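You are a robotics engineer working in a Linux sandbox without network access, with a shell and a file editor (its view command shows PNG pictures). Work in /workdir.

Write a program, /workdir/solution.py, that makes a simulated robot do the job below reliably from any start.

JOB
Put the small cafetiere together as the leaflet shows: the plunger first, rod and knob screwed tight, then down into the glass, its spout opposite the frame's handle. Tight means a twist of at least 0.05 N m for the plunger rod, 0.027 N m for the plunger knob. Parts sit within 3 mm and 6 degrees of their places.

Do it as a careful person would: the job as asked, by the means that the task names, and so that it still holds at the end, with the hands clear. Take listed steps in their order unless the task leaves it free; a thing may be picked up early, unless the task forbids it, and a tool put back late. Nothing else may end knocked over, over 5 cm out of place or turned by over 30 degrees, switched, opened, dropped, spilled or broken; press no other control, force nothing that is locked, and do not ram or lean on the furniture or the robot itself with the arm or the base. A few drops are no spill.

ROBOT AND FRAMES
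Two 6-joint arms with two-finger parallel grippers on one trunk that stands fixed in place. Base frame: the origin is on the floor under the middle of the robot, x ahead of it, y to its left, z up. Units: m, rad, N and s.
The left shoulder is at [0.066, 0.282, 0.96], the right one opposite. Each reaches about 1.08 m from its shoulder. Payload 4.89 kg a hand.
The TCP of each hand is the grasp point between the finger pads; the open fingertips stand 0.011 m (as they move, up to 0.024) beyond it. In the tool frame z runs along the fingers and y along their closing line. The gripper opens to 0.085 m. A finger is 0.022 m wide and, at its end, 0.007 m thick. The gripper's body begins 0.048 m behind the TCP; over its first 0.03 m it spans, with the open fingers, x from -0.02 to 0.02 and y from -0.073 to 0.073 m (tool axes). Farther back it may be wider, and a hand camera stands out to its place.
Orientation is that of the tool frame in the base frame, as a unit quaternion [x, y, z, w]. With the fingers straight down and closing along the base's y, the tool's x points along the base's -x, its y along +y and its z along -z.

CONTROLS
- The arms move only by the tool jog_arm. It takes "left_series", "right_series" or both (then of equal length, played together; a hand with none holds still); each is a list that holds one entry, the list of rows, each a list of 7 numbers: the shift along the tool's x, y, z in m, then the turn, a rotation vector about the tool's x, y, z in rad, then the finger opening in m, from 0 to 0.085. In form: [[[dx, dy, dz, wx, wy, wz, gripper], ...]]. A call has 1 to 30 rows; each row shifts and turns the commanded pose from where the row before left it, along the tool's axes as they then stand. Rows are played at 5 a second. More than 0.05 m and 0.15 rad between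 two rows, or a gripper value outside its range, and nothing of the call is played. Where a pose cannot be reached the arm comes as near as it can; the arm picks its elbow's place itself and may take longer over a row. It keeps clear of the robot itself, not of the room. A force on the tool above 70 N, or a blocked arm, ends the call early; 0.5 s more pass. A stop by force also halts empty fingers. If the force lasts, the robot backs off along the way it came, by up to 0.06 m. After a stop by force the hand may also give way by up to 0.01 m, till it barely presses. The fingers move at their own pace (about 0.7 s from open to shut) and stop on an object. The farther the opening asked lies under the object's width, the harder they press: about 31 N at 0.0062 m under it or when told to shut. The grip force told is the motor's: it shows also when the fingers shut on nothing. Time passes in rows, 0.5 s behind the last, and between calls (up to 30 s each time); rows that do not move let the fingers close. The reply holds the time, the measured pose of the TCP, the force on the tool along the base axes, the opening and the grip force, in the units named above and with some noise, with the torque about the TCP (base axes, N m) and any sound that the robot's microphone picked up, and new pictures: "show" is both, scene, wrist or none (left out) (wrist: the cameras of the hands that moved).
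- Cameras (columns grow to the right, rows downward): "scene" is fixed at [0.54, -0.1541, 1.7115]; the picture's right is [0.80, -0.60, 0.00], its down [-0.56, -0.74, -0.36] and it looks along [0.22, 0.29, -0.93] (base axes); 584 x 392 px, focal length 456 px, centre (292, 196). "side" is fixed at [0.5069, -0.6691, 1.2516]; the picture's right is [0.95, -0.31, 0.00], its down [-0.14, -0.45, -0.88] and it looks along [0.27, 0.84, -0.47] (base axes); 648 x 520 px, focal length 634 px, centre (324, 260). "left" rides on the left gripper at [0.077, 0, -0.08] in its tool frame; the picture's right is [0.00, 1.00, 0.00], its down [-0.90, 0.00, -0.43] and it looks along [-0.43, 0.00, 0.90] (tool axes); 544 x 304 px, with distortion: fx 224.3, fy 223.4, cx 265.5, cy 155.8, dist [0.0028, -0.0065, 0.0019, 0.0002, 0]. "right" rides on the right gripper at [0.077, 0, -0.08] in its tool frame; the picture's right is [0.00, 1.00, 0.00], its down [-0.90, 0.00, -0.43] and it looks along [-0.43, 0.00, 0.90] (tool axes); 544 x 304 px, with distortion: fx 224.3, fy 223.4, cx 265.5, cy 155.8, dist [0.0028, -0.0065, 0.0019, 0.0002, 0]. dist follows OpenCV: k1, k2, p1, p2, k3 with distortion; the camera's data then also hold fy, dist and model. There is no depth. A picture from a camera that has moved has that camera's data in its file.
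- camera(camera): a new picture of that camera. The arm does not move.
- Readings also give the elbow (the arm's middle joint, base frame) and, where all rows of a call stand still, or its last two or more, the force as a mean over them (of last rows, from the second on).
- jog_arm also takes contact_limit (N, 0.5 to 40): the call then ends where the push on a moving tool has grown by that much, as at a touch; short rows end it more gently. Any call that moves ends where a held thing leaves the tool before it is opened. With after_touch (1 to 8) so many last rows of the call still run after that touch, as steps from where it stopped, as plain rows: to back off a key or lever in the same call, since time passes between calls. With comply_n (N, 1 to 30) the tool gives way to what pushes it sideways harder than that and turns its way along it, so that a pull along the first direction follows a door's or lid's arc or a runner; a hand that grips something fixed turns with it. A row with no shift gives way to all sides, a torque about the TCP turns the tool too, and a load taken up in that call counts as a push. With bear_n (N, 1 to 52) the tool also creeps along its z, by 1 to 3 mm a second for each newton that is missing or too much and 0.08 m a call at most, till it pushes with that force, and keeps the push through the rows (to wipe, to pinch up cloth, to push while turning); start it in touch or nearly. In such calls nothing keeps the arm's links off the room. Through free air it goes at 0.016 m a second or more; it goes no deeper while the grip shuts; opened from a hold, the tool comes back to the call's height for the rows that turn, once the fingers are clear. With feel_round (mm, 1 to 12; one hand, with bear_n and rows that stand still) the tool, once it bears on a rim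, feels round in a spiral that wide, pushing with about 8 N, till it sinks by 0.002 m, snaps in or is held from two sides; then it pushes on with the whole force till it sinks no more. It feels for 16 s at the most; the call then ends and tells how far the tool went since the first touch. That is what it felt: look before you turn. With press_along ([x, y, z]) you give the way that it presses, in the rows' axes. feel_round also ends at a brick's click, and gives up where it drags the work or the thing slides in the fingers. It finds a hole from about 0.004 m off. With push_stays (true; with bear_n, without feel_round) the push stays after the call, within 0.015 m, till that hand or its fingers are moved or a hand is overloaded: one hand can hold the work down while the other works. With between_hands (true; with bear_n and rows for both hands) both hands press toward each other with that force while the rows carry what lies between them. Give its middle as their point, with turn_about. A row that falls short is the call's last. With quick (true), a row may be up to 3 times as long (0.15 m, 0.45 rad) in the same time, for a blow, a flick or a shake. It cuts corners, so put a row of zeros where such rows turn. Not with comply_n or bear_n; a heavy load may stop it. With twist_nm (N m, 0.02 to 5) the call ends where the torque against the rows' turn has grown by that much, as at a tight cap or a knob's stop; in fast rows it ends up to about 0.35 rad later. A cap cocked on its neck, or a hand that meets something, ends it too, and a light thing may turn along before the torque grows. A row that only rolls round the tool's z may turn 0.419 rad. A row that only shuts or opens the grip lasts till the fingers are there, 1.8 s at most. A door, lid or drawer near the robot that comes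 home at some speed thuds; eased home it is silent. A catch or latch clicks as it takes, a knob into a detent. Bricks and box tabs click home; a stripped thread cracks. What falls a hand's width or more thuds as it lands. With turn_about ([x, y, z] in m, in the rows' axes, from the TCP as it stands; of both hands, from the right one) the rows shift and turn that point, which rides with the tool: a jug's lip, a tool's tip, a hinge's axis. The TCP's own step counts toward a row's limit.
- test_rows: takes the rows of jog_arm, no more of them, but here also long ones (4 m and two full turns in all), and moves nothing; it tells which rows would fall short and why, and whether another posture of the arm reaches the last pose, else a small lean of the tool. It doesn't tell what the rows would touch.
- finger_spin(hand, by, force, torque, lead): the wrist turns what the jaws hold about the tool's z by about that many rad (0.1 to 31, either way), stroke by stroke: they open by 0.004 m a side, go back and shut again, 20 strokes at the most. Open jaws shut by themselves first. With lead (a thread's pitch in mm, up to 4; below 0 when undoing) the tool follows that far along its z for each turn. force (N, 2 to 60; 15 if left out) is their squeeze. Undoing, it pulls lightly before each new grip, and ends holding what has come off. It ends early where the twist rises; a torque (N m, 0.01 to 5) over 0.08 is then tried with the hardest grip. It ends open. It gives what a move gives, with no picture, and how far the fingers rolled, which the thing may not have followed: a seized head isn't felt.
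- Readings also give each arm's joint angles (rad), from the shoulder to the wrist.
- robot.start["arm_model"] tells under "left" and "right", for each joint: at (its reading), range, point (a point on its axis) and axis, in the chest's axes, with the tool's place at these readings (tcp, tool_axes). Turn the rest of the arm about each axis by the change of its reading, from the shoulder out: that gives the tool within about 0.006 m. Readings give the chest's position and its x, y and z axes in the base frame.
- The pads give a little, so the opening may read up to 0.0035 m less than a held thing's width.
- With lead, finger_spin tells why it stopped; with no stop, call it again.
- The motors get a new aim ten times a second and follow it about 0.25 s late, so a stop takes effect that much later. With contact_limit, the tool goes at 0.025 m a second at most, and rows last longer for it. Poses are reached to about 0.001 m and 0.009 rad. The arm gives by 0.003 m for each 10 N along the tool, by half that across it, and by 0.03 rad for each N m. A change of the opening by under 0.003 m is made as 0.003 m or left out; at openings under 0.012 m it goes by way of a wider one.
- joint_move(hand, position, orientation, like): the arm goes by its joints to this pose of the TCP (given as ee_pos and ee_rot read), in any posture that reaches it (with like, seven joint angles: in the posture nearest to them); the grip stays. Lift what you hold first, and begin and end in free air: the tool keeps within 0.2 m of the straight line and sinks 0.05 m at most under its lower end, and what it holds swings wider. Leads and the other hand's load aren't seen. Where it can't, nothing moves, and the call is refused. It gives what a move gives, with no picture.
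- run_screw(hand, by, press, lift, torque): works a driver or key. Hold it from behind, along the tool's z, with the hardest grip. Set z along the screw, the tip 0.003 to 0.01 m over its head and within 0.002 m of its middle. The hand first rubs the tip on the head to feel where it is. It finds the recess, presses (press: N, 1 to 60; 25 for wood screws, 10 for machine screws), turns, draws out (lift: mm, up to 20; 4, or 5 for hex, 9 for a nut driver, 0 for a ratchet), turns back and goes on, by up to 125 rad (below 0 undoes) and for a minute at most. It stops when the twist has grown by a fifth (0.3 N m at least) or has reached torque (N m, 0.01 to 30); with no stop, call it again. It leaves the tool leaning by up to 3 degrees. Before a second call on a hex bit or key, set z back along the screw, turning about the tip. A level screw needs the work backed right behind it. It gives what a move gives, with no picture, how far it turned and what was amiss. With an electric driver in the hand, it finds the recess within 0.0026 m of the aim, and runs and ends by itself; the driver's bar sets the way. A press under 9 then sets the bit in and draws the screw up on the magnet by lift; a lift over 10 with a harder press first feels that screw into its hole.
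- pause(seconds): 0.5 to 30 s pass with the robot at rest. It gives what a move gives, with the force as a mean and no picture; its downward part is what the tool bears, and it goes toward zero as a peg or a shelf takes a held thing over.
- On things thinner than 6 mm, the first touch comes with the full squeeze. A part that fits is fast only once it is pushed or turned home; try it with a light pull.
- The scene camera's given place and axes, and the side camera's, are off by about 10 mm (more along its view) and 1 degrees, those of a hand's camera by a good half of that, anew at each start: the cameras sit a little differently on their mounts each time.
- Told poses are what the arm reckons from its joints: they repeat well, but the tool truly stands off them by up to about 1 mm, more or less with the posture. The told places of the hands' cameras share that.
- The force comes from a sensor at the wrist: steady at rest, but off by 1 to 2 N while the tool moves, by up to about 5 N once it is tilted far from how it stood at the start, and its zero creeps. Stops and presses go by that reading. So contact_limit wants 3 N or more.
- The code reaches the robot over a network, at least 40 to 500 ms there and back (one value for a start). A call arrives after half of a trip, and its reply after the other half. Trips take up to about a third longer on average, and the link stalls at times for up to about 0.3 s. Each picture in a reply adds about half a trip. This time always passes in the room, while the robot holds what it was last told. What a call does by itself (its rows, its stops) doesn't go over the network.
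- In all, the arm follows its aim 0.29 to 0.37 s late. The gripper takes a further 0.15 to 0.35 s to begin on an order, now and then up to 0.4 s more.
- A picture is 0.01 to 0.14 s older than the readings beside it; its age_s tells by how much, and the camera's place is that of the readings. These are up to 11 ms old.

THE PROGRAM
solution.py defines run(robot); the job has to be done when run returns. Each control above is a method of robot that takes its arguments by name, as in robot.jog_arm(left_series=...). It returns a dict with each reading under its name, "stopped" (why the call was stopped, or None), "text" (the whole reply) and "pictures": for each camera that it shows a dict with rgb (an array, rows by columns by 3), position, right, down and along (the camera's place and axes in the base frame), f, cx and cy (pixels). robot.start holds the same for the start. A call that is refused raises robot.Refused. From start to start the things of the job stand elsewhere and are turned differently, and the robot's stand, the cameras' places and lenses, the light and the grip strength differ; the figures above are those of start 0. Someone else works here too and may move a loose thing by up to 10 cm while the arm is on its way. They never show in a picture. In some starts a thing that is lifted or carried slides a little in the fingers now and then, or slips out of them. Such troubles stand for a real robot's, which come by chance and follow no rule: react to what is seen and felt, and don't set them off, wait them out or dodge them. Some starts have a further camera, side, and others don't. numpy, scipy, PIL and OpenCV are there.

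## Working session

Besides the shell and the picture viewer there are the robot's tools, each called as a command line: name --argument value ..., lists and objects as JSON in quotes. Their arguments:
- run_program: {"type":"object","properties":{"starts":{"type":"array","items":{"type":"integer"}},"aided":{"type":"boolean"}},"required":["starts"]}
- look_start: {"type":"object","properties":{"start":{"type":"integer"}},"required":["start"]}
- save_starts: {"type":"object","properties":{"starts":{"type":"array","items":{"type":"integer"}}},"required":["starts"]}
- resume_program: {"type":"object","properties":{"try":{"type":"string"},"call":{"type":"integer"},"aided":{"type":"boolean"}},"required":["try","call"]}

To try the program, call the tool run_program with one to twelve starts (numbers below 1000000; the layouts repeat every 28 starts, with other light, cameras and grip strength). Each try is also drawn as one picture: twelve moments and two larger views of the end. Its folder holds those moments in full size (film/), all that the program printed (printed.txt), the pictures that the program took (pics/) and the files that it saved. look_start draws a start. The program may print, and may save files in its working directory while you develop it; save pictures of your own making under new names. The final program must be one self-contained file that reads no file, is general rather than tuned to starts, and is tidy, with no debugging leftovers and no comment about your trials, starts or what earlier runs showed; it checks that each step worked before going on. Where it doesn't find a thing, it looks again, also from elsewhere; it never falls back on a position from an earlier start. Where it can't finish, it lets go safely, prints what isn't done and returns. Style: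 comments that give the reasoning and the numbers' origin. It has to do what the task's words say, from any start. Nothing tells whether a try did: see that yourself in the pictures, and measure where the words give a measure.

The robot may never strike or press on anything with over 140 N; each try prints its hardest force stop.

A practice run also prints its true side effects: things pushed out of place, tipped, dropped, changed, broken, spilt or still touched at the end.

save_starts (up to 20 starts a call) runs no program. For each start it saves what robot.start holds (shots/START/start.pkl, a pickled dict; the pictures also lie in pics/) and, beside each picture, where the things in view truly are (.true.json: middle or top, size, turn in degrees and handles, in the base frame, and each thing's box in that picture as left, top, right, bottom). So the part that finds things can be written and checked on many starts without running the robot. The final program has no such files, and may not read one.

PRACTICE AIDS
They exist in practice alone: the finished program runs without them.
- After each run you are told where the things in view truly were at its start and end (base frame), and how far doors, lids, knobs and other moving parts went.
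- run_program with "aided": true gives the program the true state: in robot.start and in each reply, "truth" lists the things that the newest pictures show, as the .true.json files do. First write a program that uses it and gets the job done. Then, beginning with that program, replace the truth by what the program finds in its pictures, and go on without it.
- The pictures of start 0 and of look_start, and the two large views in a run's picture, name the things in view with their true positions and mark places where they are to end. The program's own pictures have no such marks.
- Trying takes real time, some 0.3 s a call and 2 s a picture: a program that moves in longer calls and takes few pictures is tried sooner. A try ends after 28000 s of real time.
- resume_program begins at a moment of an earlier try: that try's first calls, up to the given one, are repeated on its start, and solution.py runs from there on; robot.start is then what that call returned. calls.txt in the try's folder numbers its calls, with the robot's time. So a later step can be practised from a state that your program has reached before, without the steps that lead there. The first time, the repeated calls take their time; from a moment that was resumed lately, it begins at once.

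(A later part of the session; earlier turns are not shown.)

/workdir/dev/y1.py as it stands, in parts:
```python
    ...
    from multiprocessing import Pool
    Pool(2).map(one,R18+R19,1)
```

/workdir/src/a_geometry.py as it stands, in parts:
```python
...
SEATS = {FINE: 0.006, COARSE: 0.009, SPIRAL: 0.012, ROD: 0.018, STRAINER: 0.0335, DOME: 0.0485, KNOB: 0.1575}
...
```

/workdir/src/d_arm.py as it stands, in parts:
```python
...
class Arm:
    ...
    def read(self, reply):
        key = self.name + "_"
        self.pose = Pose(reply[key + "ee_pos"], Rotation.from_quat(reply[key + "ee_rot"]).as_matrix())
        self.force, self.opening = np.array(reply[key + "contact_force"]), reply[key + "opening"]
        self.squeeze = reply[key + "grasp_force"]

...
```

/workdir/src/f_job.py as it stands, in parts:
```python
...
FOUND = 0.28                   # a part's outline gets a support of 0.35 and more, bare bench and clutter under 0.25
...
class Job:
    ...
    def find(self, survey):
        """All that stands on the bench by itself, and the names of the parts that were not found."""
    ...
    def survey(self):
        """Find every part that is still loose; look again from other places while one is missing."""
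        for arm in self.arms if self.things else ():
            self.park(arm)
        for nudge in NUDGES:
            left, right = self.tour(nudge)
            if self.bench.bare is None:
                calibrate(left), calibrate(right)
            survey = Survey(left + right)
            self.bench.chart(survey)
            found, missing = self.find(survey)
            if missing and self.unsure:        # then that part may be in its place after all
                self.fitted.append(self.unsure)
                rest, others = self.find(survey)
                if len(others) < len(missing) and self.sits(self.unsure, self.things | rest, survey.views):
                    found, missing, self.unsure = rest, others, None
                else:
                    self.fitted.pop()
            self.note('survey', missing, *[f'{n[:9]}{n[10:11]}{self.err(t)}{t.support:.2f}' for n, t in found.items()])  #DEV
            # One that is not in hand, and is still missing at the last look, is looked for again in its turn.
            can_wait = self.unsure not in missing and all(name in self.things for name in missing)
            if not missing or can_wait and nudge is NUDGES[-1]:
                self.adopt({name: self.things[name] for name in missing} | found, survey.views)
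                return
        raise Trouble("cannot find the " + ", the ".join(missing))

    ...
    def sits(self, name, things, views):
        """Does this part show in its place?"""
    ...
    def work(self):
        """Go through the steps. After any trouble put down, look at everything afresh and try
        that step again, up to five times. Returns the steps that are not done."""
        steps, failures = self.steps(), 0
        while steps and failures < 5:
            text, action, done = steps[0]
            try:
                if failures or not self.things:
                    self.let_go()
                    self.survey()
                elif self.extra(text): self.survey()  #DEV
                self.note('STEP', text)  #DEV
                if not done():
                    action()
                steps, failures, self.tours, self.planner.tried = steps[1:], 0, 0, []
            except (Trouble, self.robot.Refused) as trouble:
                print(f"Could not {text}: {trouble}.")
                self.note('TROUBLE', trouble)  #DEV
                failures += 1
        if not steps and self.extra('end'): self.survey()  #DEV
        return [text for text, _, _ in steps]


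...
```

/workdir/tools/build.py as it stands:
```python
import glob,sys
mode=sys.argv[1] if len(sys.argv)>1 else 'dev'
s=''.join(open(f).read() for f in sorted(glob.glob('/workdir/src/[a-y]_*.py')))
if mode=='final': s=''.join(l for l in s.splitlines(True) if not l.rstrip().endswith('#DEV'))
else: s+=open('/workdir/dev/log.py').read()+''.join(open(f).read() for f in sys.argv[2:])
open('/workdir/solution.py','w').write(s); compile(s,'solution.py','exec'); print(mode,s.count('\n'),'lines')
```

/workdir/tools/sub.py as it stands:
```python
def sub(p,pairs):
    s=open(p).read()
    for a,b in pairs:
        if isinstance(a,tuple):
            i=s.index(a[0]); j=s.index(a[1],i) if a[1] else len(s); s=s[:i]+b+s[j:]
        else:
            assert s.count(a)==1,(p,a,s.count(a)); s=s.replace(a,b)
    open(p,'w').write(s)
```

```bash
cd /workdir; export OMP_NUM_THREADS=1; time timeout 500 python dev/mock.py 0 13 24 2>&1 | cut -c1-250 | tail; cat dev/u8.py | head -30; time timeout 200 python dev/u8.py 2>&1 | tail -5 | cut -c1-300
```

```text
0 t653 n301 p66 cpu19 SHIFT(cross plate 0.08) cropl:l-0 finfi:r-0 coafi:r-0 spipl:l-0 pluro:r0.18 lidst:r0.55 domli:r0.55 plukn:l-0 cropl:l-0.3 <nospout> cafgl:l0.95
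13 t690 n317 p70 cpu23 SHIFT(cross plate 0.18) cropl:l-0.55 finfi:r-0 coafi:r-0 spipl:l-0 pluro:r0.35 lidst:l0.55 domli:l-0.95 plukn:l-0 cropl:l-0 cafgl:l0.8 cafgl:l0.95 <nospout>
24 t660 n301 p66 cpu17 SHIFT(cross plate 0.16) cropl:l-0 finfi:r0.2 coafi:r0.2 spipl:r0.2 pluro:r0.55 lidst:l0.55 domli:l0.55 plukn:l-0 cropl:l-0.75 <glass 0.4 0.02> <nospout> cafgl:r0.95
import pickle,glob,os,warnings; warnings.simplefilter('error')
import numpy as np
os.makedirs('/tmp/u8',exist_ok=True); os.chdir('/tmp/u8')
exec(open('/workdir/solution.py').read()); warnings.simplefilter('ignore',ResourceWarning)
D={int(f[-7:-4]):pickle.load(open(f,'rb')) for f in glob.glob('/workdir/runs/017_start6/v*.pkl')}
class R:
    start=D[0]; Refused=KeyError; q=[]
    def jog_arm(s,**k): return D[s.q.pop(0)]
r=R(); spy=Spy(r); j=Job(spy); r.q=[1,2,3,4]; j.survey(); L,Rr=j.arms
r.q=[7]; v=j.look(Rr,FINE,0.02); j.look_round(v,FINE)
Rr.hold=DISC.hold(j.things[FINE],0); Rr.hold.width=0.058; r.q=[17]; v=j.look(Rr,CROSS,0.02); j.look_round(v,CROSS); Rr.hold=None
r.q=[26]; v=j.look(Rr,CROSS,0.006); j.sits(FINE,j.things,[v])
r.q=[263]; j.look(L,GLASS,0.02); j.fitted=[FINE,COARSE,SPIRAL,ROD,STRAINER,DOME,KNOB,CROSS]; j.things[GLASS].shape=FILLED; r.q=[272,276,286]; v=j.look(L,GLASS,0.02); j.sits(CROSS,j.things,[v]); j.look(L,GLASS,0.02); j.look(L,FRAME,0.02)
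j.park=lambda a:None; Arm.go=lambda *a,**k:None
r.q=[272]*6; print(j.spout_miss())
j.fitted.append(GLASS); j.things[GLASS].foot=np.array([.805,.459,.748]); r.q=[295]; v=j.look(L,GLASS,.02); j.sits(GLASS,j.things,[v])
r.q=[295]*8; print(j.spout_miss())
j.fitted=[]; j.things[GLASS].shape=SHAPES[GLASS]
j.unsure=FINE; r.q=[1,2,3,4]; j.survey(); print(j.extra('x'))
Traceback (most recent call last):
  File "/workdir/dev/u8.py", line 9, in <module>
    r=R(); spy=Spy(r); j=Job(spy); r.q=[1,2,3,4]; j.survey(); L,Rr=j.arms
               ^^^
NameError: name 'Spy' is not defined
real	0m37.164s
user	0m29.382s
sys	0m1.004s

real	0m0.714s
user	0m0.314s
sys	0m0.042s
```

```bash
cd /workdir; export OMP_NUM_THREADS=1; python tools/build.py dev; time timeout 400 python dev/u8.py 2>&1 | tail -5 | cut -c1-300; cut -c1-260 /tmp/u8/log.txt | grep -v jog_arm | head -20; python tools/build.py final; grep -n "note(\|self.err\|truth\|DEV\|extra(" solution.py; cat /tmp/y2.txt | cut -c1-200
```

```text
dev 1904 lines
    exec(open('/workdir/solution.py').read()); warnings.simplefilter('ignore',ResourceWarning)
ResourceWarning: unclosed file <_io.TextIOWrapper name='/workdir/solution.py' mode='r' encoding='UTF-8'>
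-1.5393478273860035
-1.5495266092254427
False
[4 t10 w47] survey [] fine filtr[ 0.9 -0.2  0. ]0.58 coarse fit[0.8 0.  0. ]0.67 cafetieref[-2.7  0.6  0. ]0.31 plunger ko[-1.4  0.6  0. ]0.60 lid straie[-0.8  0.9  0. ]0.39 cross plae[-0.5  0.2  0. ]0.45 spiral plt[0.4 0.  0. ]0.57 plunger rd[ 0.4 -0.1  0. ]0
[4 t10 w47]    bearings glass 359.7 true 358.0 [-1.5  0.   0. ] frame 91.5 true 92.0 [-2.4  0.8  0. ]
[5 t25 w47]       drift [-67.   -5.2 -68.2] [ 0.     0.    -1.044]
[5 t25 w47] look fine filter moved [-0.3  0.6  0. ] sup 0.65 share 1.0 err [0.6 0.3 0. ]
[5 t25 w47]       neighbour coarse filter 1.0 0.92
[5 t25 w47]       neighbour lid strainer 1.0 0.66
[5 t25 w47]       neighbour cross plate 0.71 0.55
[5 t25 w48]       neighbour spiral plate 1.0 0.56
[5 t25 w48]       neighbour plunger rod 0.9 0.46
[6 t41 w48]       drift [-137.2  182.   -68.3] [ 0.     0.    -1.044]
[6 t41 w48]    inhand fine filter 0.51 [-0.  -0.5  0.4] 0.031 err [0.8 0.  0.4] tilt 0 op 0.0589
[6 t41 w48] look cross plate moved [ 1.2 -0.2  0. ] sup 0.54 share 1.0 err [ 0.7 -0.   0. ]
[6 t41 w48]       neighbour lid strainer 1.0 0.62
[6 t41 w48]       neighbour spiral plate 1.0 0.73
[7 t56 w48]       drift [-136.3  181.3 -179.4] [ 0.     0.    -1.044]
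[7 t56 w48] look cross plate moved [-0.6 -1.6  0. ] sup 0.33 share 1.0 err [ 0.1 -0.6  0. ]
[7 t56 w48]    sits fine filter 0.64 1.0
[8 t561 w48]       drift [-129.9  212.9   74.5] [ 0.006 -0.    -0.259]
[8 t561 w48] look cafetiere glass moved [ 0.3 -0.3  0. ] sup 0.56 share 1.0 err [-1.2 -0.3  0. ]
[9 t580 w48]       drift [-174.9  148.6  -21.5] [ 0.     0.004 -0.259]
final 1815 lines
020_start101 218 put the domed lid on | the right hand did not get where | ok
020_start104 30 put the fine filter on | the domed lid is not where it wa | ok
020_start101 226 put the domed lid on | the domed lid is not where it wa | ok
020_start101 236 put the domed lid on | the domed lid is not where it wa | ok
020_start101 246 put the domed lid on | the domed lid is not where it wa | ok
020_start110 461 set the glass into the fr | the spout does not come opposite | ok
020_start104 152 put the plunger rod on | the plunger rod is not in its pl | ok
020_start104 376 set the glass into the fr | the right hand did not get where | ok
020_start86 117 put the plunger rod on | the right hand did not get where | ok
020_start104 401 set the glass into the fr | the left hand did not get where  | ok
020_start89 14 lay the cross plate out s | the cross plate is not where it  | ok
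020_start88 190 put the plunger rod on | the plunger rod does not go on | ('BAD', False, [('survey', ['cross plate'], 'plunger rd(1)0.26', 'cafetieref(1)0.37', 'plunger ko(1)0.62', 'lid straie(1)0.39'
020_start89 31 lay the cross plate out s | the left hand did not get where  | ok
020_start98 208 put the plunger rod on | the plunger rod does not go on | ('BAD', False, [('survey', ['cross plate'], 'plunger rd(1)0.29', 'cafetieref(0)0.36', 'plunger ko(2)0.68', 'lid straie(1)0.53'
real	1m48.737s
user	1m7.068s
sys	0m0.656s
```

```bash
cd /workdir; cp solution.py /tmp/final_025.py; mkdir -p keep; cp solution.py keep/final_025.py; cp -r src keep/src_025
```

```text
(no output)
```

run_program --starts '[176,177,178,179,180,181,182,183,184,185,186,187]'

```text
start 176: the program ran to its end; ended at 760 s after 359 calls; force stops 0; side effects: none; picture: runs/025_start176/film.png
truly, at the start (base frame, m): cafetiere frame middle [0.78, 0.137, 0.785], turned -32.0 degrees; cafetiere glass middle [0.899, 0.319, 0.805], turned -23.0 degrees; cross plate middle [0.739, 0.359, 0.753], turned 108.0 degrees; fine filter middle [0.744, -0.125, 0.769], turned 89.0 degrees; coarse filter middle [0.743, -0.207, 0.769], turned 89.0 degrees; spiral plate middle [0.744, -0.043, 0.771], turned 89.0 degrees; lid strainer middle [0.632, 0.146, 0.752], turned 175.0 degrees; domed lid middle [0.927, 0.068, 0.752], turned -43.0 degrees; plunger rod middle [0.823, -0.211, 0.818], turned 89.0 degrees; plunger knob middle [0.66, 0.024, 0.751], turned 87.0 degrees; drying rack middle [0.782, -0.126, 0.758], turned -91.0 degrees; ring burr middle [0.72, -0.39, 0.752], turned 90.0 degrees
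truly, at the end (base frame, m): cafetiere frame middle [0.781, 0.137, 0.785], turned -32.0 degrees; cafetiere glass middle [0.762, 0.148, 0.813], turned -32.0 degrees; cross plate middle [0.761, 0.148, 0.765], turned 154.0 degrees; fine filter middle [0.761, 0.148, 0.759], turned 73.0 degrees; coarse filter middle [0.761, 0.148, 0.762], turned 150.0 degrees; spiral plate middle [0.761, 0.148, 0.767], turned 133.0 degrees; lid strainer middle [0.761, 0.149, 0.878], turned -55.0 degrees; domed lid middle [0.761, 0.149, 0.892], turned 44.0 degrees; plunger rod middle [0.761, 0.148, 0.844], turned 95.0 degrees; plunger knob middle [0.761, 0.148, 0.921], turned -149.0 degrees; grounds drawer middle [0.721, -0.49, 0.76], turned -90.0 degrees; crank middle [0.665, -0.629, 0.752], turned -90.0 degrees; ring burr middle [0.72, -0.39, 0.752], turned 90.0 degrees
The cafetiere is together.

start 177: the program ran to its end; ended at 840 s after 373 calls; force stops 0; side effects: none; picture: runs/025_start177/film.png
truly, at the start (base frame, m): cafetiere frame middle [0.865, 0.32, 0.785], turned 81.0 degrees; cafetiere glass middle [0.751, 0.369, 0.805], turned 65.0 degrees; cross plate middle [0.773, 0.137, 0.753], turned -91.0 degrees; fine filter middle [0.788, -0.228, 0.769], turned 92.0 degrees; coarse filter middle [0.791, -0.31, 0.769], turned 92.0 degrees; spiral plate middle [0.785, -0.146, 0.771], turned 92.0 degrees; lid strainer middle [0.971, -0.175, 0.752], turned -64.0 degrees; domed lid middle [0.951, -0.364, 0.752], turned -113.0 degrees; plunger rod middle [0.871, -0.31, 0.818], turned 92.0 degrees; plunger knob middle [0.733, 0.217, 0.751], turned 127.0 degrees; drying rack middle [0.826, -0.226, 0.758], turned -88.0 degrees
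truly, at the end (base frame, m): cafetiere frame middle [0.866, 0.32, 0.785], turned 81.0 degrees; cafetiere glass middle [0.863, 0.298, 0.813], turned 82.0 degrees; cross plate middle [0.863, 0.298, 0.765], turned 35.0 degrees; fine filter middle [0.863, 0.298, 0.759], turned -141.0 degrees; coarse filter middle [0.863, 0.298, 0.762], turned -135.0 degrees; spiral plate middle [0.864, 0.298, 0.767], turned -144.0 degrees; lid strainer middle [0.863, 0.298, 0.878], turned 104.0 degrees; domed lid middle [0.864, 0.298, 0.892], turned 163.0 degrees; plunger rod middle [0.863, 0.298, 0.844], turned -136.0 degrees; plunger knob middle [0.863, 0.298, 0.921], turned -56.0 degrees
The cafetiere is together.

start 178: the program ran to its end; ended at 888 s after 401 calls; force stops 0; side effects: none; picture: runs/025_start178/film.png
truly, at the start (base frame, m): cafetiere frame middle [0.718, 0.184, 0.785], turned 84.0 degrees; cafetiere glass middle [0.851, 0.491, 0.805], turned -19.0 degrees; cross plate middle [0.909, 0.226, 0.753], turned 87.0 degrees; fine filter middle [0.76, -0.115, 0.769], turned 84.0 degrees; coarse filter middle [0.751, -0.197, 0.769], turned 84.0 degrees; spiral plate middle [0.769, -0.034, 0.771], turned 84.0 degrees; lid strainer middle [0.977, 0.11, 0.752], turned -43.0 degrees; domed lid middle [0.798, -0.306, 0.752], turned 165.0 degrees; plunger rod middle [0.83, -0.208, 0.818], turned 84.0 degrees; plunger knob middle [0.903, 0.334, 0.751], turned -78.0 degrees; drying rack middle [0.798, -0.119, 0.758], turned -96.0 degrees; ring burr middle [0.77, -0.44, 0.752], turned 90.0 degrees
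truly, at the end (base frame, m): cafetiere frame middle [0.718, 0.183, 0.785], turned 84.0 degrees; cafetiere glass middle [0.715, 0.161, 0.813], turned 86.0 degrees; cross plate middle [0.715, 0.161, 0.765], turned -142.0 degrees; fine filter middle [0.716, 0.16, 0.759], turned -139.0 degrees; coarse filter middle [0.715, 0.16, 0.762], turned -96.0 degrees; spiral plate middle [0.715, 0.161, 0.767], turned -128.0 degrees; lid strainer middle [0.716, 0.161, 0.878], turned -95.0 degrees; domed lid middle [0.716, 0.161, 0.892], turned 85.0 degrees; plunger rod middle [0.715, 0.161, 0.844], turned -125.0 degrees; plunger knob middle [0.715, 0.161, 0.921], turned 175.0 degrees
The cafetiere is together.

start 179: the program ran to its end; ended at 937 s after 355 calls; force stops 0; side effects: none; picture: runs/025_start179/film.png
truly, at the start (base frame, m): cafetiere frame middle [0.818, 0.257, 0.785], turned -176.0 degrees; cafetiere glass middle [0.751, 0.078, 0.805], turned -149.0 degrees; cross plate middle [0.933, -0.023, 0.753], turned -170.0 degrees; fine filter middle [0.751, -0.141, 0.769], turned 90.0 degrees; coarse filter middle [0.752, -0.223, 0.769], turned 90.0 degrees; spiral plate middle [0.751, -0.059, 0.771], turned 90.0 degrees; lid strainer middle [0.921, 0.098, 0.752], turned 79.0 degrees; domed lid middle [0.657, -0.028, 0.752], turned 104.0 degrees; plunger rod middle [0.832, -0.226, 0.818], turned 90.0 degrees; plunger knob middle [0.619, 0.217, 0.751], turned 42.0 degrees; ring burr middle [0.72, -0.44, 0.752], turned 90.0 degrees; crank knob middle [0.82, -0.43, 0.757], turned 90.0 degrees; grounds drawer middle [0.721, -0.54, 0.76], turned -90.0 degrees; drying rack middle [0.789, -0.141, 0.758], turned -90.0 degrees; bean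 hopper middle [0.88, -0.53, 0.763], turned 90.0 degrees
truly, at the end (base frame, m): cafetiere frame middle [0.819, 0.257, 0.785], turned -176.0 degrees; cafetiere glass middle [0.842, 0.259, 0.813], turned -179.0 degrees; cross plate middle [0.842, 0.259, 0.765], turned -164.0 degrees; fine filter middle [0.842, 0.258, 0.759], turned 96.0 degrees; coarse filter middle [0.841, 0.259, 0.762], turned 126.0 degrees; spiral plate middle [0.841, 0.259, 0.767], turned 125.0 degrees; lid strainer middle [0.841, 0.259, 0.878], turned 174.0 degrees; domed lid middle [0.841, 0.259, 0.892], turned -120.0 degrees; plunger rod middle [0.842, 0.259, 0.844], turned 114.0 degrees; plunger knob middle [0.842, 0.259, 0.921], turned -151.0 degrees; ring burr middle [0.72, -0.44, 0.752], turned 90.0 degrees; grounds drawer middle [0.721, -0.54, 0.76], turned -90.0 degrees
The cafetiere is together.

start 180: the program ran to its end; ended at 852 s after 401 calls; force stops 0; side effects: none; picture: runs/025_start180/film.png
truly, at the start (base frame, m): cafetiere frame middle [0.913, 0.142, 0.785], turned -5.0 degrees; cafetiere glass middle [0.736, 0.314, 0.805], turned 70.0 degrees; cross plate middle [0.745, 0.184, 0.753], turned -118.0 degrees; fine filter middle [0.874, -0.207, 0.769], turned 89.0 degrees; coarse filter middle [0.874, -0.289, 0.769], turned 89.0 degrees; spiral plate middle [0.875, -0.125, 0.771], turned 89.0 degrees; lid strainer middle [0.68, -0.147, 0.752], turned -167.0 degrees; domed lid middle [0.966, -0.023, 0.752], turned 148.0 degrees; plunger rod middle [0.954, -0.293, 0.818], turned 89.0 degrees; plunger knob middle [0.728, -0.01, 0.751], turned -35.0 degrees; ring burr middle [0.77, -0.49, 0.752], turned 90.0 degrees
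truly, at the end (base frame, m): cafetiere frame middle [0.912, 0.142, 0.785], turned -6.0 degrees; cafetiere glass middle [0.89, 0.144, 0.813], turned -5.0 degrees; cross plate middle [0.89, 0.144, 0.765], turned 162.0 degrees; fine filter middle [0.89, 0.144, 0.759], turned -22.0 degrees; coarse filter middle [0.89, 0.144, 0.762], turned 23.0 degrees; spiral plate middle [0.89, 0.144, 0.767], turned 9.0 degrees; lid strainer middle [0.89, 0.145, 0.878], turned -62.0 degrees; domed lid middle [0.889, 0.145, 0.892], turned -127.0 degrees; plunger rod middle [0.89, 0.144, 0.844], turned 28.0 degrees; plunger knob middle [0.89, 0.144, 0.921], turned 55.0 degrees
The cafetiere is together.

start 181: the program ran to its end; ended at 845 s after 385 calls; force stops 0; side effects: none; picture: runs/025_start181/film.png
truly, at the start (base frame, m): cafetiere frame middle [0.937, 0.488, 0.785], turned -153.0 degrees; cafetiere glass middle [0.8, 0.174, 0.805], turned -7.0 degrees; cross plate middle [0.893, 0.176, 0.753], turned 6.0 degrees; fine filter middle [0.847, -0.02, 0.769], turned 85.0 degrees; coarse filter middle [0.84, -0.102, 0.769], turned 85.0 degrees; spiral plate middle [0.854, 0.062, 0.771], turned 85.0 degrees; lid strainer middle [0.919, 0.279, 0.752], turned 53.0 degrees; domed lid middle [1.009, 0.085, 0.752], turned -36.0 degrees; plunger rod middle [0.92, -0.112, 0.818], turned 85.0 degrees; plunger knob middle [0.773, 0.441, 0.751], turned -135.0 degrees
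truly, at the end (base frame, m): cafetiere frame middle [0.936, 0.49, 0.785], turned -151.0 degrees; cafetiere glass middle [0.956, 0.501, 0.813], turned -152.0 degrees; cross plate middle [0.957, 0.501, 0.765], turned -147.0 degrees; fine filter middle [0.957, 0.501, 0.759], turned -158.0 degrees; coarse filter middle [0.957, 0.501, 0.762], turned 99.0 degrees; spiral plate middle [0.957, 0.5, 0.767], turned 38.0 degrees; lid strainer middle [0.957, 0.501, 0.878], turned 75.0 degrees; domed lid middle [0.957, 0.502, 0.892], turned 0.0 degrees; plunger rod middle [0.957, 0.501, 0.844], turned 105.0 degrees; plunger knob middle [0.957, 0.501, 0.921], turned -113.0 degrees
The cafetiere is together.

start 182: the program ran to its end; ended at 758 s after 357 calls; force stops 0; side effects: none; picture: runs/025_start182/film.png
truly, at the start (base frame, m): cafetiere frame middle [0.872, 0.28, 0.785], turned 139.0 degrees; cafetiere glass middle [0.739, 0.412, 0.805], turned 11.0 degrees; cross plate middle [0.843, 0.436, 0.753], turned -179.0 degrees; fine filter middle [0.836, 0.058, 0.769], turned 83.0 degrees; coarse filter middle [0.826, -0.024, 0.769], turned 83.0 degrees; spiral plate middle [0.847, 0.139, 0.771], turned 83.0 degrees; lid strainer middle [0.738, -0.187, 0.752], turned 4.0 degrees; domed lid middle [0.694, 0.16, 0.752], turned -2.0 degrees; plunger rod middle [0.905, -0.037, 0.818], turned 83.0 degrees; plunger knob middle [0.672, 0.338, 0.751], turned 175.0 degrees; ring burr middle [0.72, -0.34, 0.752], turned 90.0 degrees; crank knob middle [0.82, -0.33, 0.757], turned 90.0 degrees; grounds drawer middle [0.721, -0.44, 0.76], turned -90.0 degrees
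truly, at the end (base frame, m): cafetiere frame middle [0.873, 0.279, 0.785], turned 139.0 degrees; cafetiere glass middle [0.89, 0.264, 0.813], turned 137.0 degrees; cross plate middle [0.89, 0.264, 0.765], turned -179.0 degrees; fine filter middle [0.889, 0.264, 0.759], turned 130.0 degrees; coarse filter middle [0.89, 0.263, 0.762], turned 113.0 degrees; spiral plate middle [0.89, 0.264, 0.767], turned 106.0 degrees; lid strainer middle [0.89, 0.263, 0.878], turned -45.0 degrees; domed lid middle [0.889, 0.263, 0.892], turned -64.0 degrees; plunger rod middle [0.89, 0.264, 0.844], turned 75.0 degrees; plunger knob middle [0.89, 0.264, 0.921], turned 120.0 degrees; crank middle [0.665, -0.579, 0.752], turned -90.0 degrees; grounds drawer middle [0.721, -0.44, 0.76], turned -90.0 degrees
The cafetiere is together.

start 183: the program ran to its end; ended at 860 s after 385 calls; force stops 0; side effects: none; picture: runs/025_start183/film.png
truly, at the start (base frame, m): cafetiere frame middle [0.936, 0.189, 0.785], turned -26.0 degrees; cafetiere glass middle [0.678, 0.326, 0.805], turned 28.0 degrees; cross plate middle [0.774, 0.126, 0.753], turned -151.0 degrees; fine filter middle [0.792, -0.125, 0.769], turned 90.0 degrees; coarse filter middle [0.792, -0.207, 0.769], turned 90.0 degrees; spiral plate middle [0.792, -0.043, 0.771], turned 90.0 degrees; lid strainer middle [0.973, 0.001, 0.752], turned -131.0 degrees; domed lid middle [0.695, -0.063, 0.752], turned 120.0 degrees; plunger rod middle [0.872, -0.21, 0.818], turned 90.0 degrees; plunger knob middle [0.799, 0.277, 0.751], turned -156.0 degrees; drying rack middle [0.83, -0.125, 0.758], turned -90.0 degrees; ring burr middle [0.77, -0.44, 0.752], turned 90.0 degrees
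truly, at the end (base frame, m): cafetiere frame middle [0.937, 0.188, 0.785], turned -26.0 degrees; cafetiere glass middle [0.916, 0.198, 0.813], turned -27.0 degrees; cross plate middle [0.917, 0.198, 0.765], turned 179.0 degrees; fine filter middle [0.916, 0.199, 0.759], turned 30.0 degrees; coarse filter middle [0.917, 0.199, 0.762], turned 59.0 degrees; spiral plate middle [0.916, 0.199, 0.767], turned 59.0 degrees; lid strainer middle [0.916, 0.199, 0.878], turned -28.0 degrees; domed lid middle [0.916, 0.199, 0.892], turned -124.0 degrees; plunger rod middle [0.917, 0.198, 0.844], turned 64.0 degrees; plunger knob middle [0.917, 0.198, 0.921], turned -44.0 degrees
Could not put the domed lid on: the domed lid is not where it was.
The cafetiere is together.

start 184: the program ran to its end; ended at 751 s after 351 calls; force stops 0; side effects: none; picture: runs/025_start184/film.png
truly, at the start (base frame, m): cafetiere frame middle [0.869, 0.11, 0.785], turned -54.0 degrees; cafetiere glass middle [0.806, 0.296, 0.805], turned -54.0 degrees; cross plate middle [0.719, 0.146, 0.753], turned 68.0 degrees; fine filter middle [0.734, -0.231, 0.769], turned 101.0 degrees; coarse filter middle [0.749, -0.311, 0.769], turned 101.0 degrees; spiral plate middle [0.719, -0.15, 0.771], turned 101.0 degrees; lid strainer middle [0.726, 0.017, 0.752], turned -130.0 degrees; domed lid middle [0.933, -0.061, 0.752], turned 52.0 degrees; plunger rod middle [0.828, -0.299, 0.818], turned 101.0 degrees; plunger knob middle [0.629, -0.081, 0.751], turned 43.0 degrees; drying rack middle [0.771, -0.224, 0.758], turned -79.0 degrees; ring burr middle [0.72, -0.49, 0.752], turned 90.0 degrees; crank knob middle [0.82, -0.48, 0.757], turned 90.0 degrees; grounds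 drawer middle [0.721, -0.59, 0.76], turned -90.0 degrees
truly, at the end (base frame, m): cafetiere frame middle [0.869, 0.11, 0.785], turned -54.0 degrees; cafetiere glass middle [0.856, 0.129, 0.813], turned -55.0 degrees; cross plate middle [0.857, 0.129, 0.765], turned -11.0 degrees; fine filter middle [0.856, 0.129, 0.759], turned -10.0 degrees; coarse filter middle [0.856, 0.129, 0.762], turned 52.0 degrees; spiral plate middle [0.856, 0.129, 0.767], turned 8.0 degrees; lid strainer middle [0.857, 0.129, 0.878], turned 47.0 degrees; domed lid middle [0.856, 0.129, 0.892], turned -120.0 degrees; plunger rod middle [0.857, 0.129, 0.844], turned 53.0 degrees; plunger knob middle [0.857, 0.129, 0.921], turned -152.0 degrees; ring burr middle [0.72, -0.49, 0.752], turned 90.0 degrees
Could not put the lid strainer on: the lid strainer is not where it was.
The cafetiere is together.

start 185: the program ran to its end; ended at 845 s after 354 calls; force stops 0; side effects: none; picture: runs/025_start185/film.png
truly, at the start (base frame, m): cafetiere frame middle [0.896, 0.092, 0.785], turned -113.0 degrees; cafetiere glass middle [0.795, 0.249, 0.805], turned -18.0 degrees; cross plate middle [0.966, -0.167, 0.753], turned -136.0 degrees; fine filter middle [0.701, -0.129, 0.769], turned 71.0 degrees; coarse filter middle [0.674, -0.206, 0.769], turned 71.0 degrees; spiral plate middle [0.728, -0.052, 0.771], turned 71.0 degrees; lid strainer middle [0.802, -0.113, 0.77], turned -34.0 degrees; domed lid middle [0.724, -0.344, 0.752], turned -100.0 degrees; plunger rod middle [0.748, -0.236, 0.818], turned 71.0 degrees; plunger knob middle [0.717, 0.09, 0.751], turned 11.0 degrees; drying rack middle [0.737, -0.142, 0.758], turned -109.0 degrees; ring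 burr middle [0.72, -0.49, 0.752], turned 90.0 degrees; crank knob middle [0.82, -0.48, 0.757], turned 90.0 degrees; grounds drawer middle [0.721, -0.59, 0.76], turned -90.0 degrees
truly, at the end (base frame, m): cafetiere frame middle [0.896, 0.092, 0.785], turned -114.0 degrees; cafetiere glass middle [0.906, 0.113, 0.813], turned -114.0 degrees; cross plate middle [0.906, 0.114, 0.765], turned 2.0 degrees; fine filter middle [0.906, 0.114, 0.759], turned 133.0 degrees; coarse filter middle [0.907, 0.114, 0.762], turned 151.0 degrees; spiral plate middle [0.906, 0.114, 0.767], turned 88.0 degrees; lid strainer middle [0.907, 0.114, 0.878], turned 50.0 degrees; domed lid middle [0.906, 0.114, 0.892], turned 16.0 degrees; plunger rod middle [0.906, 0.114, 0.844], turned 140.0 degrees; plunger knob middle [0.906, 0.114, 0.921], turned 86.0 degrees; ring burr middle [0.72, -0.49, 0.752], turned 90.0 degrees
The cafetiere is together.

start 186: the program ran to its end; ended at 890 s after 375 calls; force stops 0; side effects: none; picture: runs/025_start186/film.png
truly, at the start (base frame, m): cafetiere frame middle [0.82, 0.166, 0.785], turned 174.0 degrees; cafetiere glass middle [0.664, 0.437, 0.805], turned -156.0 degrees; cross plate middle [0.879, -0.119, 0.753], turned 178.0 degrees; fine filter middle [0.696, -0.076, 0.769], turned 80.0 degrees; coarse filter middle [0.682, -0.157, 0.769], turned 80.0 degrees; spiral plate middle [0.709, 0.005, 0.771], turned 80.0 degrees; lid strainer middle [0.629, 0.251, 0.752], turned -52.0 degrees; domed lid middle [0.679, 0.116, 0.752], turned 60.0 degrees; plunger rod middle [0.76, -0.173, 0.818], turned 80.0 degrees; plunger knob middle [0.932, 0.206, 0.751], turned 43.0 degrees; drying rack middle [0.733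, -0.083, 0.758], turned -100.0 degrees; ring burr middle [0.72, -0.39, 0.752], turned 90.0 degrees
truly, at the end (base frame, m): cafetiere frame middle [0.82, 0.166, 0.785], turned 174.0 degrees; cafetiere glass middle [0.843, 0.163, 0.813], turned 173.0 degrees; cross plate middle [0.843, 0.164, 0.765], turned -147.0 degrees; fine filter middle [0.843, 0.164, 0.759], turned 97.0 degrees; coarse filter middle [0.843, 0.164, 0.762], turned 156.0 degrees; spiral plate middle [0.842, 0.164, 0.767], turned 127.0 degrees; lid strainer middle [0.843, 0.164, 0.878], turned 89.0 degrees; domed lid middle [0.843, 0.164, 0.892], turned -154.0 degrees; plunger rod middle [0.843, 0.164, 0.844], turned 119.0 degrees; plunger knob middle [0.843, 0.164, 0.921], turned -83.0 degrees; grounds drawer middle [0.721, -0.49, 0.76], turned -90.0 degrees; crank middle [0.665, -0.629, 0.752], turned -90.0 degrees; ring burr middle [0.72, -0.39, 0.752], turned 90.0 degrees
Could not put the plunger knob on: the fingers shut to 0.0000 m at the plunger knob, which is 0.0240 m wide.
The cafetiere is together.

start 187: the program ran to its end; ended at 839 s after 405 calls; force stops 0; side effects: none; picture: runs/025_start187/film.png
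truly, at the start (base frame, m): cafetiere frame middle [0.886, 0.067, 0.785], turned 179.0 degrees; cafetiere glass middle [0.848, 0.276, 0.805], turned 133.0 degrees; cross plate middle [0.698, -0.223, 0.753], turned -126.0 degrees; fine filter middle [0.792, -0.225, 0.769], turned 90.0 degrees; coarse filter middle [0.792, -0.307, 0.769], turned 90.0 degrees; spiral plate middle [0.792, -0.143, 0.771], turned 90.0 degrees; lid strainer middle [0.975, -0.074, 0.752], turned 43.0 degrees; domed lid middle [0.7, -0.102, 0.752], turned -145.0 degrees; plunger rod middle [0.872, -0.31, 0.818], turned 90.0 degrees; plunger knob middle [0.696, -0.009, 0.751], turned 51.0 degrees; drying rack middle [0.83, -0.225, 0.758], turned -90.0 degrees; ring burr middle [0.77, -0.54, 0.752], turned 90.0 degrees
truly, at the end (base frame, m): cafetiere frame middle [0.887, 0.067, 0.785], turned 179.0 degrees; cafetiere glass middle [0.91, 0.067, 0.813], turned 178.0 degrees; cross plate middle [0.91, 0.067, 0.765], turned 114.0 degrees; fine filter middle [0.91, 0.068, 0.759], turned -28.0 degrees; coarse filter middle [0.91, 0.067, 0.762], turned 2.0 degrees; spiral plate middle [0.91, 0.066, 0.767], turned -29.0 degrees; lid strainer middle [0.91, 0.067, 0.878], turned -83.0 degrees; domed lid middle [0.91, 0.066, 0.892], turned 65.0 degrees; plunger rod middle [0.91, 0.067, 0.844], turned 7.0 degrees; plunger knob middle [0.91, 0.067, 0.921], turned -96.0 degrees
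Could not put the lid strainer on: the lid strainer is not where it was.
The cafetiere is together.
```

```bash
cd /workdir; ls runs/025_start176; head -c 900 runs/025_start176/calls.txt; echo; grep -n "twist" runs/025_start176/calls.txt | cut -c1-400; echo; cut -c1-150 /tmp/y2.txt | grep -c " ok"; grep BAD /tmp/y2.txt | cut -c1-420; grep -c " ok" /tmp/y1.txt; grep BAD /tmp/y1.txt | cut -c1-400
```

```text
calls.txt
film
film.png
pics
printed.txt
solution.py
1 2.3 s jog_arm
2 4.8 s jog_arm
3 7.1 s jog_arm
4 9.5 s jog_arm
5 30.0 s jog_arm
6 32.2 s jog_arm
7 33.2 s jog_arm
8 35.2 s jog_arm
9 36.2 s jog_arm
10 37.6 s jog_arm
11 38.7 s jog_arm
12 40.6 s jog_arm
13 41.8 s jog_arm
14 43.3 s jog_arm
15 44.8 s jog_arm
16 49.2 s jog_arm
17 52.8 s jog_arm
18 54.6 s jog_arm
19 56.4 s jog_arm
20 57.3 s jog_arm
21 62.8 s jog_arm
22 63.7 s jog_arm
23 65.8 s jog_arm
24 66.8 s jog_arm
25 68.0 s jog_arm
26 69.7 s jog_arm
27 70.8 s jog_arm
28 72.2 s jog_arm
29 73.7 s jog_arm
30 76.7 s jog_arm
31 77.7 s jog_arm
32 80.0 s jog_arm
33 80.9 s jog_arm
34 82.5 s jog_arm
35 83.7 s jog_arm
36 85.6 s jog_arm
37 86.7 s jog_arm
38 87.8 s jog_arm
39 91.9 s jog_arm
40 93.7 s jog_arm
41 95.5 s jog_arm
42 96.4 s jog_arm
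43 101.7 s jog_arm
44 106.3 s jog_arm
45 107.2 s jog_arm
46 109.3 s jog_arm
47 110.3 s jog_arm
48 111.5 s jog_arm
49 112.6 s jog_arm
50 114.3 s jog_arm
51 11

39
020_start88 190 put the plunger rod on | the plunger rod does not go on | ('BAD', False, [('survey', ['cross plate'], 'plunger rd(1)0.26', 'cafetieref(1)0.37', 'plunger ko(1)0.62', 'lid straie(1)0.39', 'domed lid(1)0.44', 'cafetiereg(1)0.35')])
020_start98 208 put the plunger rod on | the plunger rod does not go on | ('BAD', False, [('survey', ['cross plate'], 'plunger rd(1)0.29', 'cafetieref(0)0.36', 'plunger ko(2)0.68', 'lid straie(1)0.53', 'domed lid(1)0.54', 'cafetiereg(1)0.28')])
023_start160 348 set the glass into the fr | the left hand did not get where  | ('BAD', False, [('survey', ['cafetiere glass'], 'cafetieref(2)0.26')])
023_start163 384 set the glass into the fr | the left hand did not get where  | ('BAD', False, [('survey', ['cafetiere glass'], 'cafetieref(1)0.33')])
023_start163 408 set the glass into the fr | the cafetiere glass is not where | ('BAD', False, [('survey', ['cafetiere glass'], 'cafetieref(1)0.33')])
023_start163 432 set the glass into the fr | the cafetiere glass is not where | ('BAD', False, [('survey', ['cafetiere glass'], 'cafetieref(1)0.32')])
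023_start163 456 set the glass into the fr | the cafetiere glass is not where | ('BAD', False, [('survey', ['cafetiere glass'], 'cafetieref(1)0.32')])
84
018_start33 183 IN  plunger rod ('BAD', False, [('survey', [], 'plunger rd(14)0.19', 'cross plae(0)0.00', 'cafetieref(1)0.41', 'plunger ko(0)0.68', 'lid straie(1)0.49', 'domed lid(3)0.51', 'cafetiereg(1)0.33')])
018_start42 162 IN  spiral plate ('BAD', True, [('   sits', 'spiral plate', 0.56, 0.97), ('survey', ['plunger rod'], 'cross plae(0)0.48', 'cafetieref(1)0.43', 'plunger ko(1)0.65', 'lid straie(1)0.44', 'domed lid(1)0.58', 'cafetiereg(1)0.32')])
018_start42 162 OUT plunger rod ('BAD', True, [('   sits', 'plunger rod', 0.14, 1.0), ('survey', ['plunger rod'], 'cross plae(0)0.48', 'cafetieref(1)0.43', 'plunger ko(1)0.65', 'lid straie(1)0.44', 'domed lid(1)0.58', 'cafetiereg(1)0.32')])
018_start46 169 IN  plunger rod ('BAD', True, [('   sits', 'plunger rod', 0.32, 1.0), ('survey', ['plunger knob'], 'cross plae(2)0.34', 'cafetieref(3)0.36', 'lid straie(2)0.44', 'domed lid(2)0.38', 'cafetiereg(2)0.31')])
018_start46 169 OUT lid strainer ('BAD', True, [('survey', ['plunger knob'], 'lid straie(2)0.44', 'cross plae(2)0.34', 'cafetieref(3)0.36', 'domed lid(2)0.38', 'cafetiereg(2)0.31')])
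019_start64 252 IN  domed lid ('BAD', False, [('survey', [], 'domed lid(95)0.25', 'cross plae(1)0.24', 'cafetieref(1)0.36', 'plunger ko(1)0.63', 'cafetiereg(2)0.31')])
```

View /workdir/runs/025_start179/film.png

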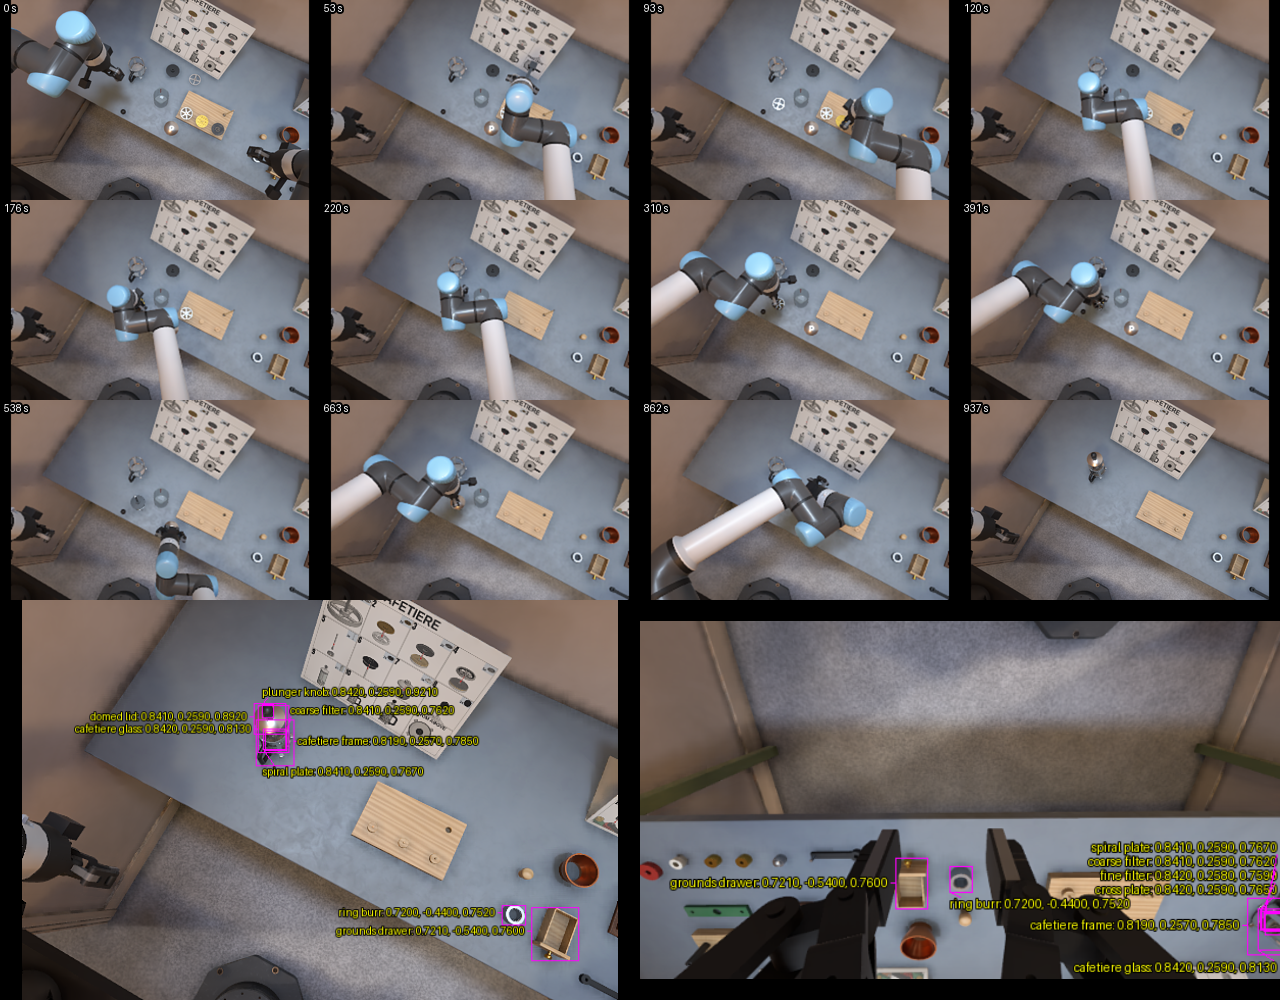

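```bash
cd /workdir; cat > /tmp/p.py <<'EOF'
exec(open('/workdir/tools/sub.py').read())
sub('src/f_job.py',[
("""            if missing and self.unsure:        # then that part may be in its place after all
                self.fitted.append(self.unsure)
                rest, others = self.find(survey)
                if len(others) < len(missing) and self.sits(self.unsure, self.things | rest, survey.views):
""","""            faint = self.unsure in SEATS and self.unsure in found and found[self.unsure].support < FOUND
            if self.unsure and (missing or faint):             # then that part may be in its place after all
                self.fitted.append(self.unsure)
                rest, others = self.find(survey)
                if len(others) < len(missing) + faint and self.sits(self.unsure, self.things | rest, survey.views):
"""),
])
EOF
python /tmp/p.py; sed -i 's/Pool(2).map(one,R18+R19,1)/Pool(2).map(one,sys.argv[1:] or R18+R19,1)/' dev/y1.py; export OMP_NUM_THREADS=1; time timeout 570 python dev/y1.py runs/018_start33 runs/019_start64 2>&1 | cut -c1-400
```

```text
019_start64 48 IN  fine filter ok
018_start33 46 IN  fine filter ok
019_start64 48 OUT coarse filter ok
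019_start64 252 IN  domed lid ok
018_start33 46 OUT coarse filter ok
019_start64 252 OUT plunger knob ok
019_start64 350 IN  cross plate ok
019_start64 350 OUT cafetiere glass ok
019_start64 399 IN  cafetiere glass ok
018_start33 183 IN  plunger rod ok
018_start33 183 OUT lid strainer ok
real	6m26.177s
user	5m54.468s
sys	0m2.091s
```

```bash
cd /workdir; for s in 183 184 186 187; do echo $s; cat runs/025_start$s/printed.txt; done; ls runs/025_start186/pics | wc -l; grep -v "jog_arm$" runs/025_start186/calls.txt | head; du -sh runs; df -h /workdir | tail -1
```

```text
183
Could not put the domed lid on: the domed lid is not where it was.
The cafetiere is together.
184
Could not put the lid strainer on: the lid strainer is not where it was.
The cafetiere is together.
186
Could not put the plunger knob on: the fingers shut to 0.0000 m at the plunger knob, which is 0.0240 m wide.
The cafetiere is together.
187
Could not put the lid strainer on: the lid strainer is not where it was.
The cafetiere is together.
168
4.6G	runs
/dev/vda        252G  6.3G   75G   8% /
```

```bash
cd /workdir; sed -i 's/print(f"Could not {text}: {trouble}.")/print(f"Could not yet {text}: {trouble}.")/' src/f_job.py; python tools/build.py dev
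```

```text
dev 1905 lines
```

run_program --starts '[188,189,190,191,192,193,194,195,196,197,198,199]' --aided true

```text
start 188: the simulator could not run this start; take another

start 189: the simulator could not run this start; take another

start 190: the simulator could not run this start; take another

start 191: the simulator could not run this start; take another

start 192: the simulator could not run this start; take another

start 193: the simulator could not run this start; take another

start 194: the simulator could not run this start; take another

start 195: the simulator could not run this start; take another

start 196: the simulator could not run this start; take another

start 197: the simulator could not run this start; take another

start 198: the simulator could not run this start; take another

start 199: the simulator could not run this start; take another
```

```bash
cd /workdir; ls -d runs/026* 2>/dev/null | head -3; ls runs/026_start188 2>/dev/null; free -m | head -2; ps aux --sort=-%cpu | head -4 | cut -c1-150; python -c "compile(open('solution.py').read(),'s','exec'); print('compiles')"
```

```text
runs/026_start188
runs/026_start189
runs/026_start190
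log.txt
pics
printed.txt
solution.py
v000.pkl
v001.pkl
v002.pkl
v003.pkl
v004.pkl
               total        used        free      shared  buff/cache   available
Mem:            3984        1867        2057          13         287        2117
USER       PID %CPU %MEM    VSZ   RSS TTY      STAT START   TIME COMMAND
root        51  5.9  0.0      0     0 ?        S    06:58   6:43 [kswapd0]
compiles
```

```bash
cd /workdir; ps aux --sort=-%mem | head -6 | awk '{print $2,$3,$4,$6,$9,$10,$12,$13}'; for s in 188 193 199; do echo == $s; tail -3 runs/026_start$s/log.txt | cut -c1-200; cat runs/026_start$s/printed.txt | tail -3; done; wc -l /tmp/y1.txt; tail -n +88 /tmp/y1.txt | grep BAD | cut -c1-300
```

```text
PID %CPU %MEM RSS START TIME  
3071 31.6 20.6 842932 07:31 25:27 dev/y1.py 
3072 31.6 18.3 749516 07:31 25:26 dev/y1.py 
3070 0.0 1.2 49632 07:31 0:00 dev/y1.py 
1 0.9 0.3 13164 06:58 1:05 --firecracker-init --addr
== 188
[4 t11 w3088] STEP lay the cross plate out
[4 t11 w3089] STEP put the fine filter on
[4 t11 w3089] take fine filter right pitch -0.0 [45. 45.]
== 193
[48 t169 w3103]       neighbour cross plate 1.0 0.67
[48 t169 w3103]       neighbour plunger rod 0.73 0.36
[48 t169 w3104]       neighbour domed lid 0.7 0.74
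== 199
[47 t167 w1190]     jog_arm {} r n6 p[0.7421, -0.1565, 0.8099] F[-0.2, 0.2, 0.2] Tz0.03 op0.0692 g0 q7 -0.34 
[48 t168 w1198]     jog_arm {'show': 'wrist'} r n1 p[0.7422, -0.1565, 0.8102] F[-0.3, 0.0, 0.4] Tz0.04 op0.0692 g0 q7 -0.34 
[48 t168 w3103] look coarse filter moved [-0.8  0.   0. ] sup 0.55 share 1.0 err [-0.8 -0.2  0. ]
128 /tmp/y1.txt
```

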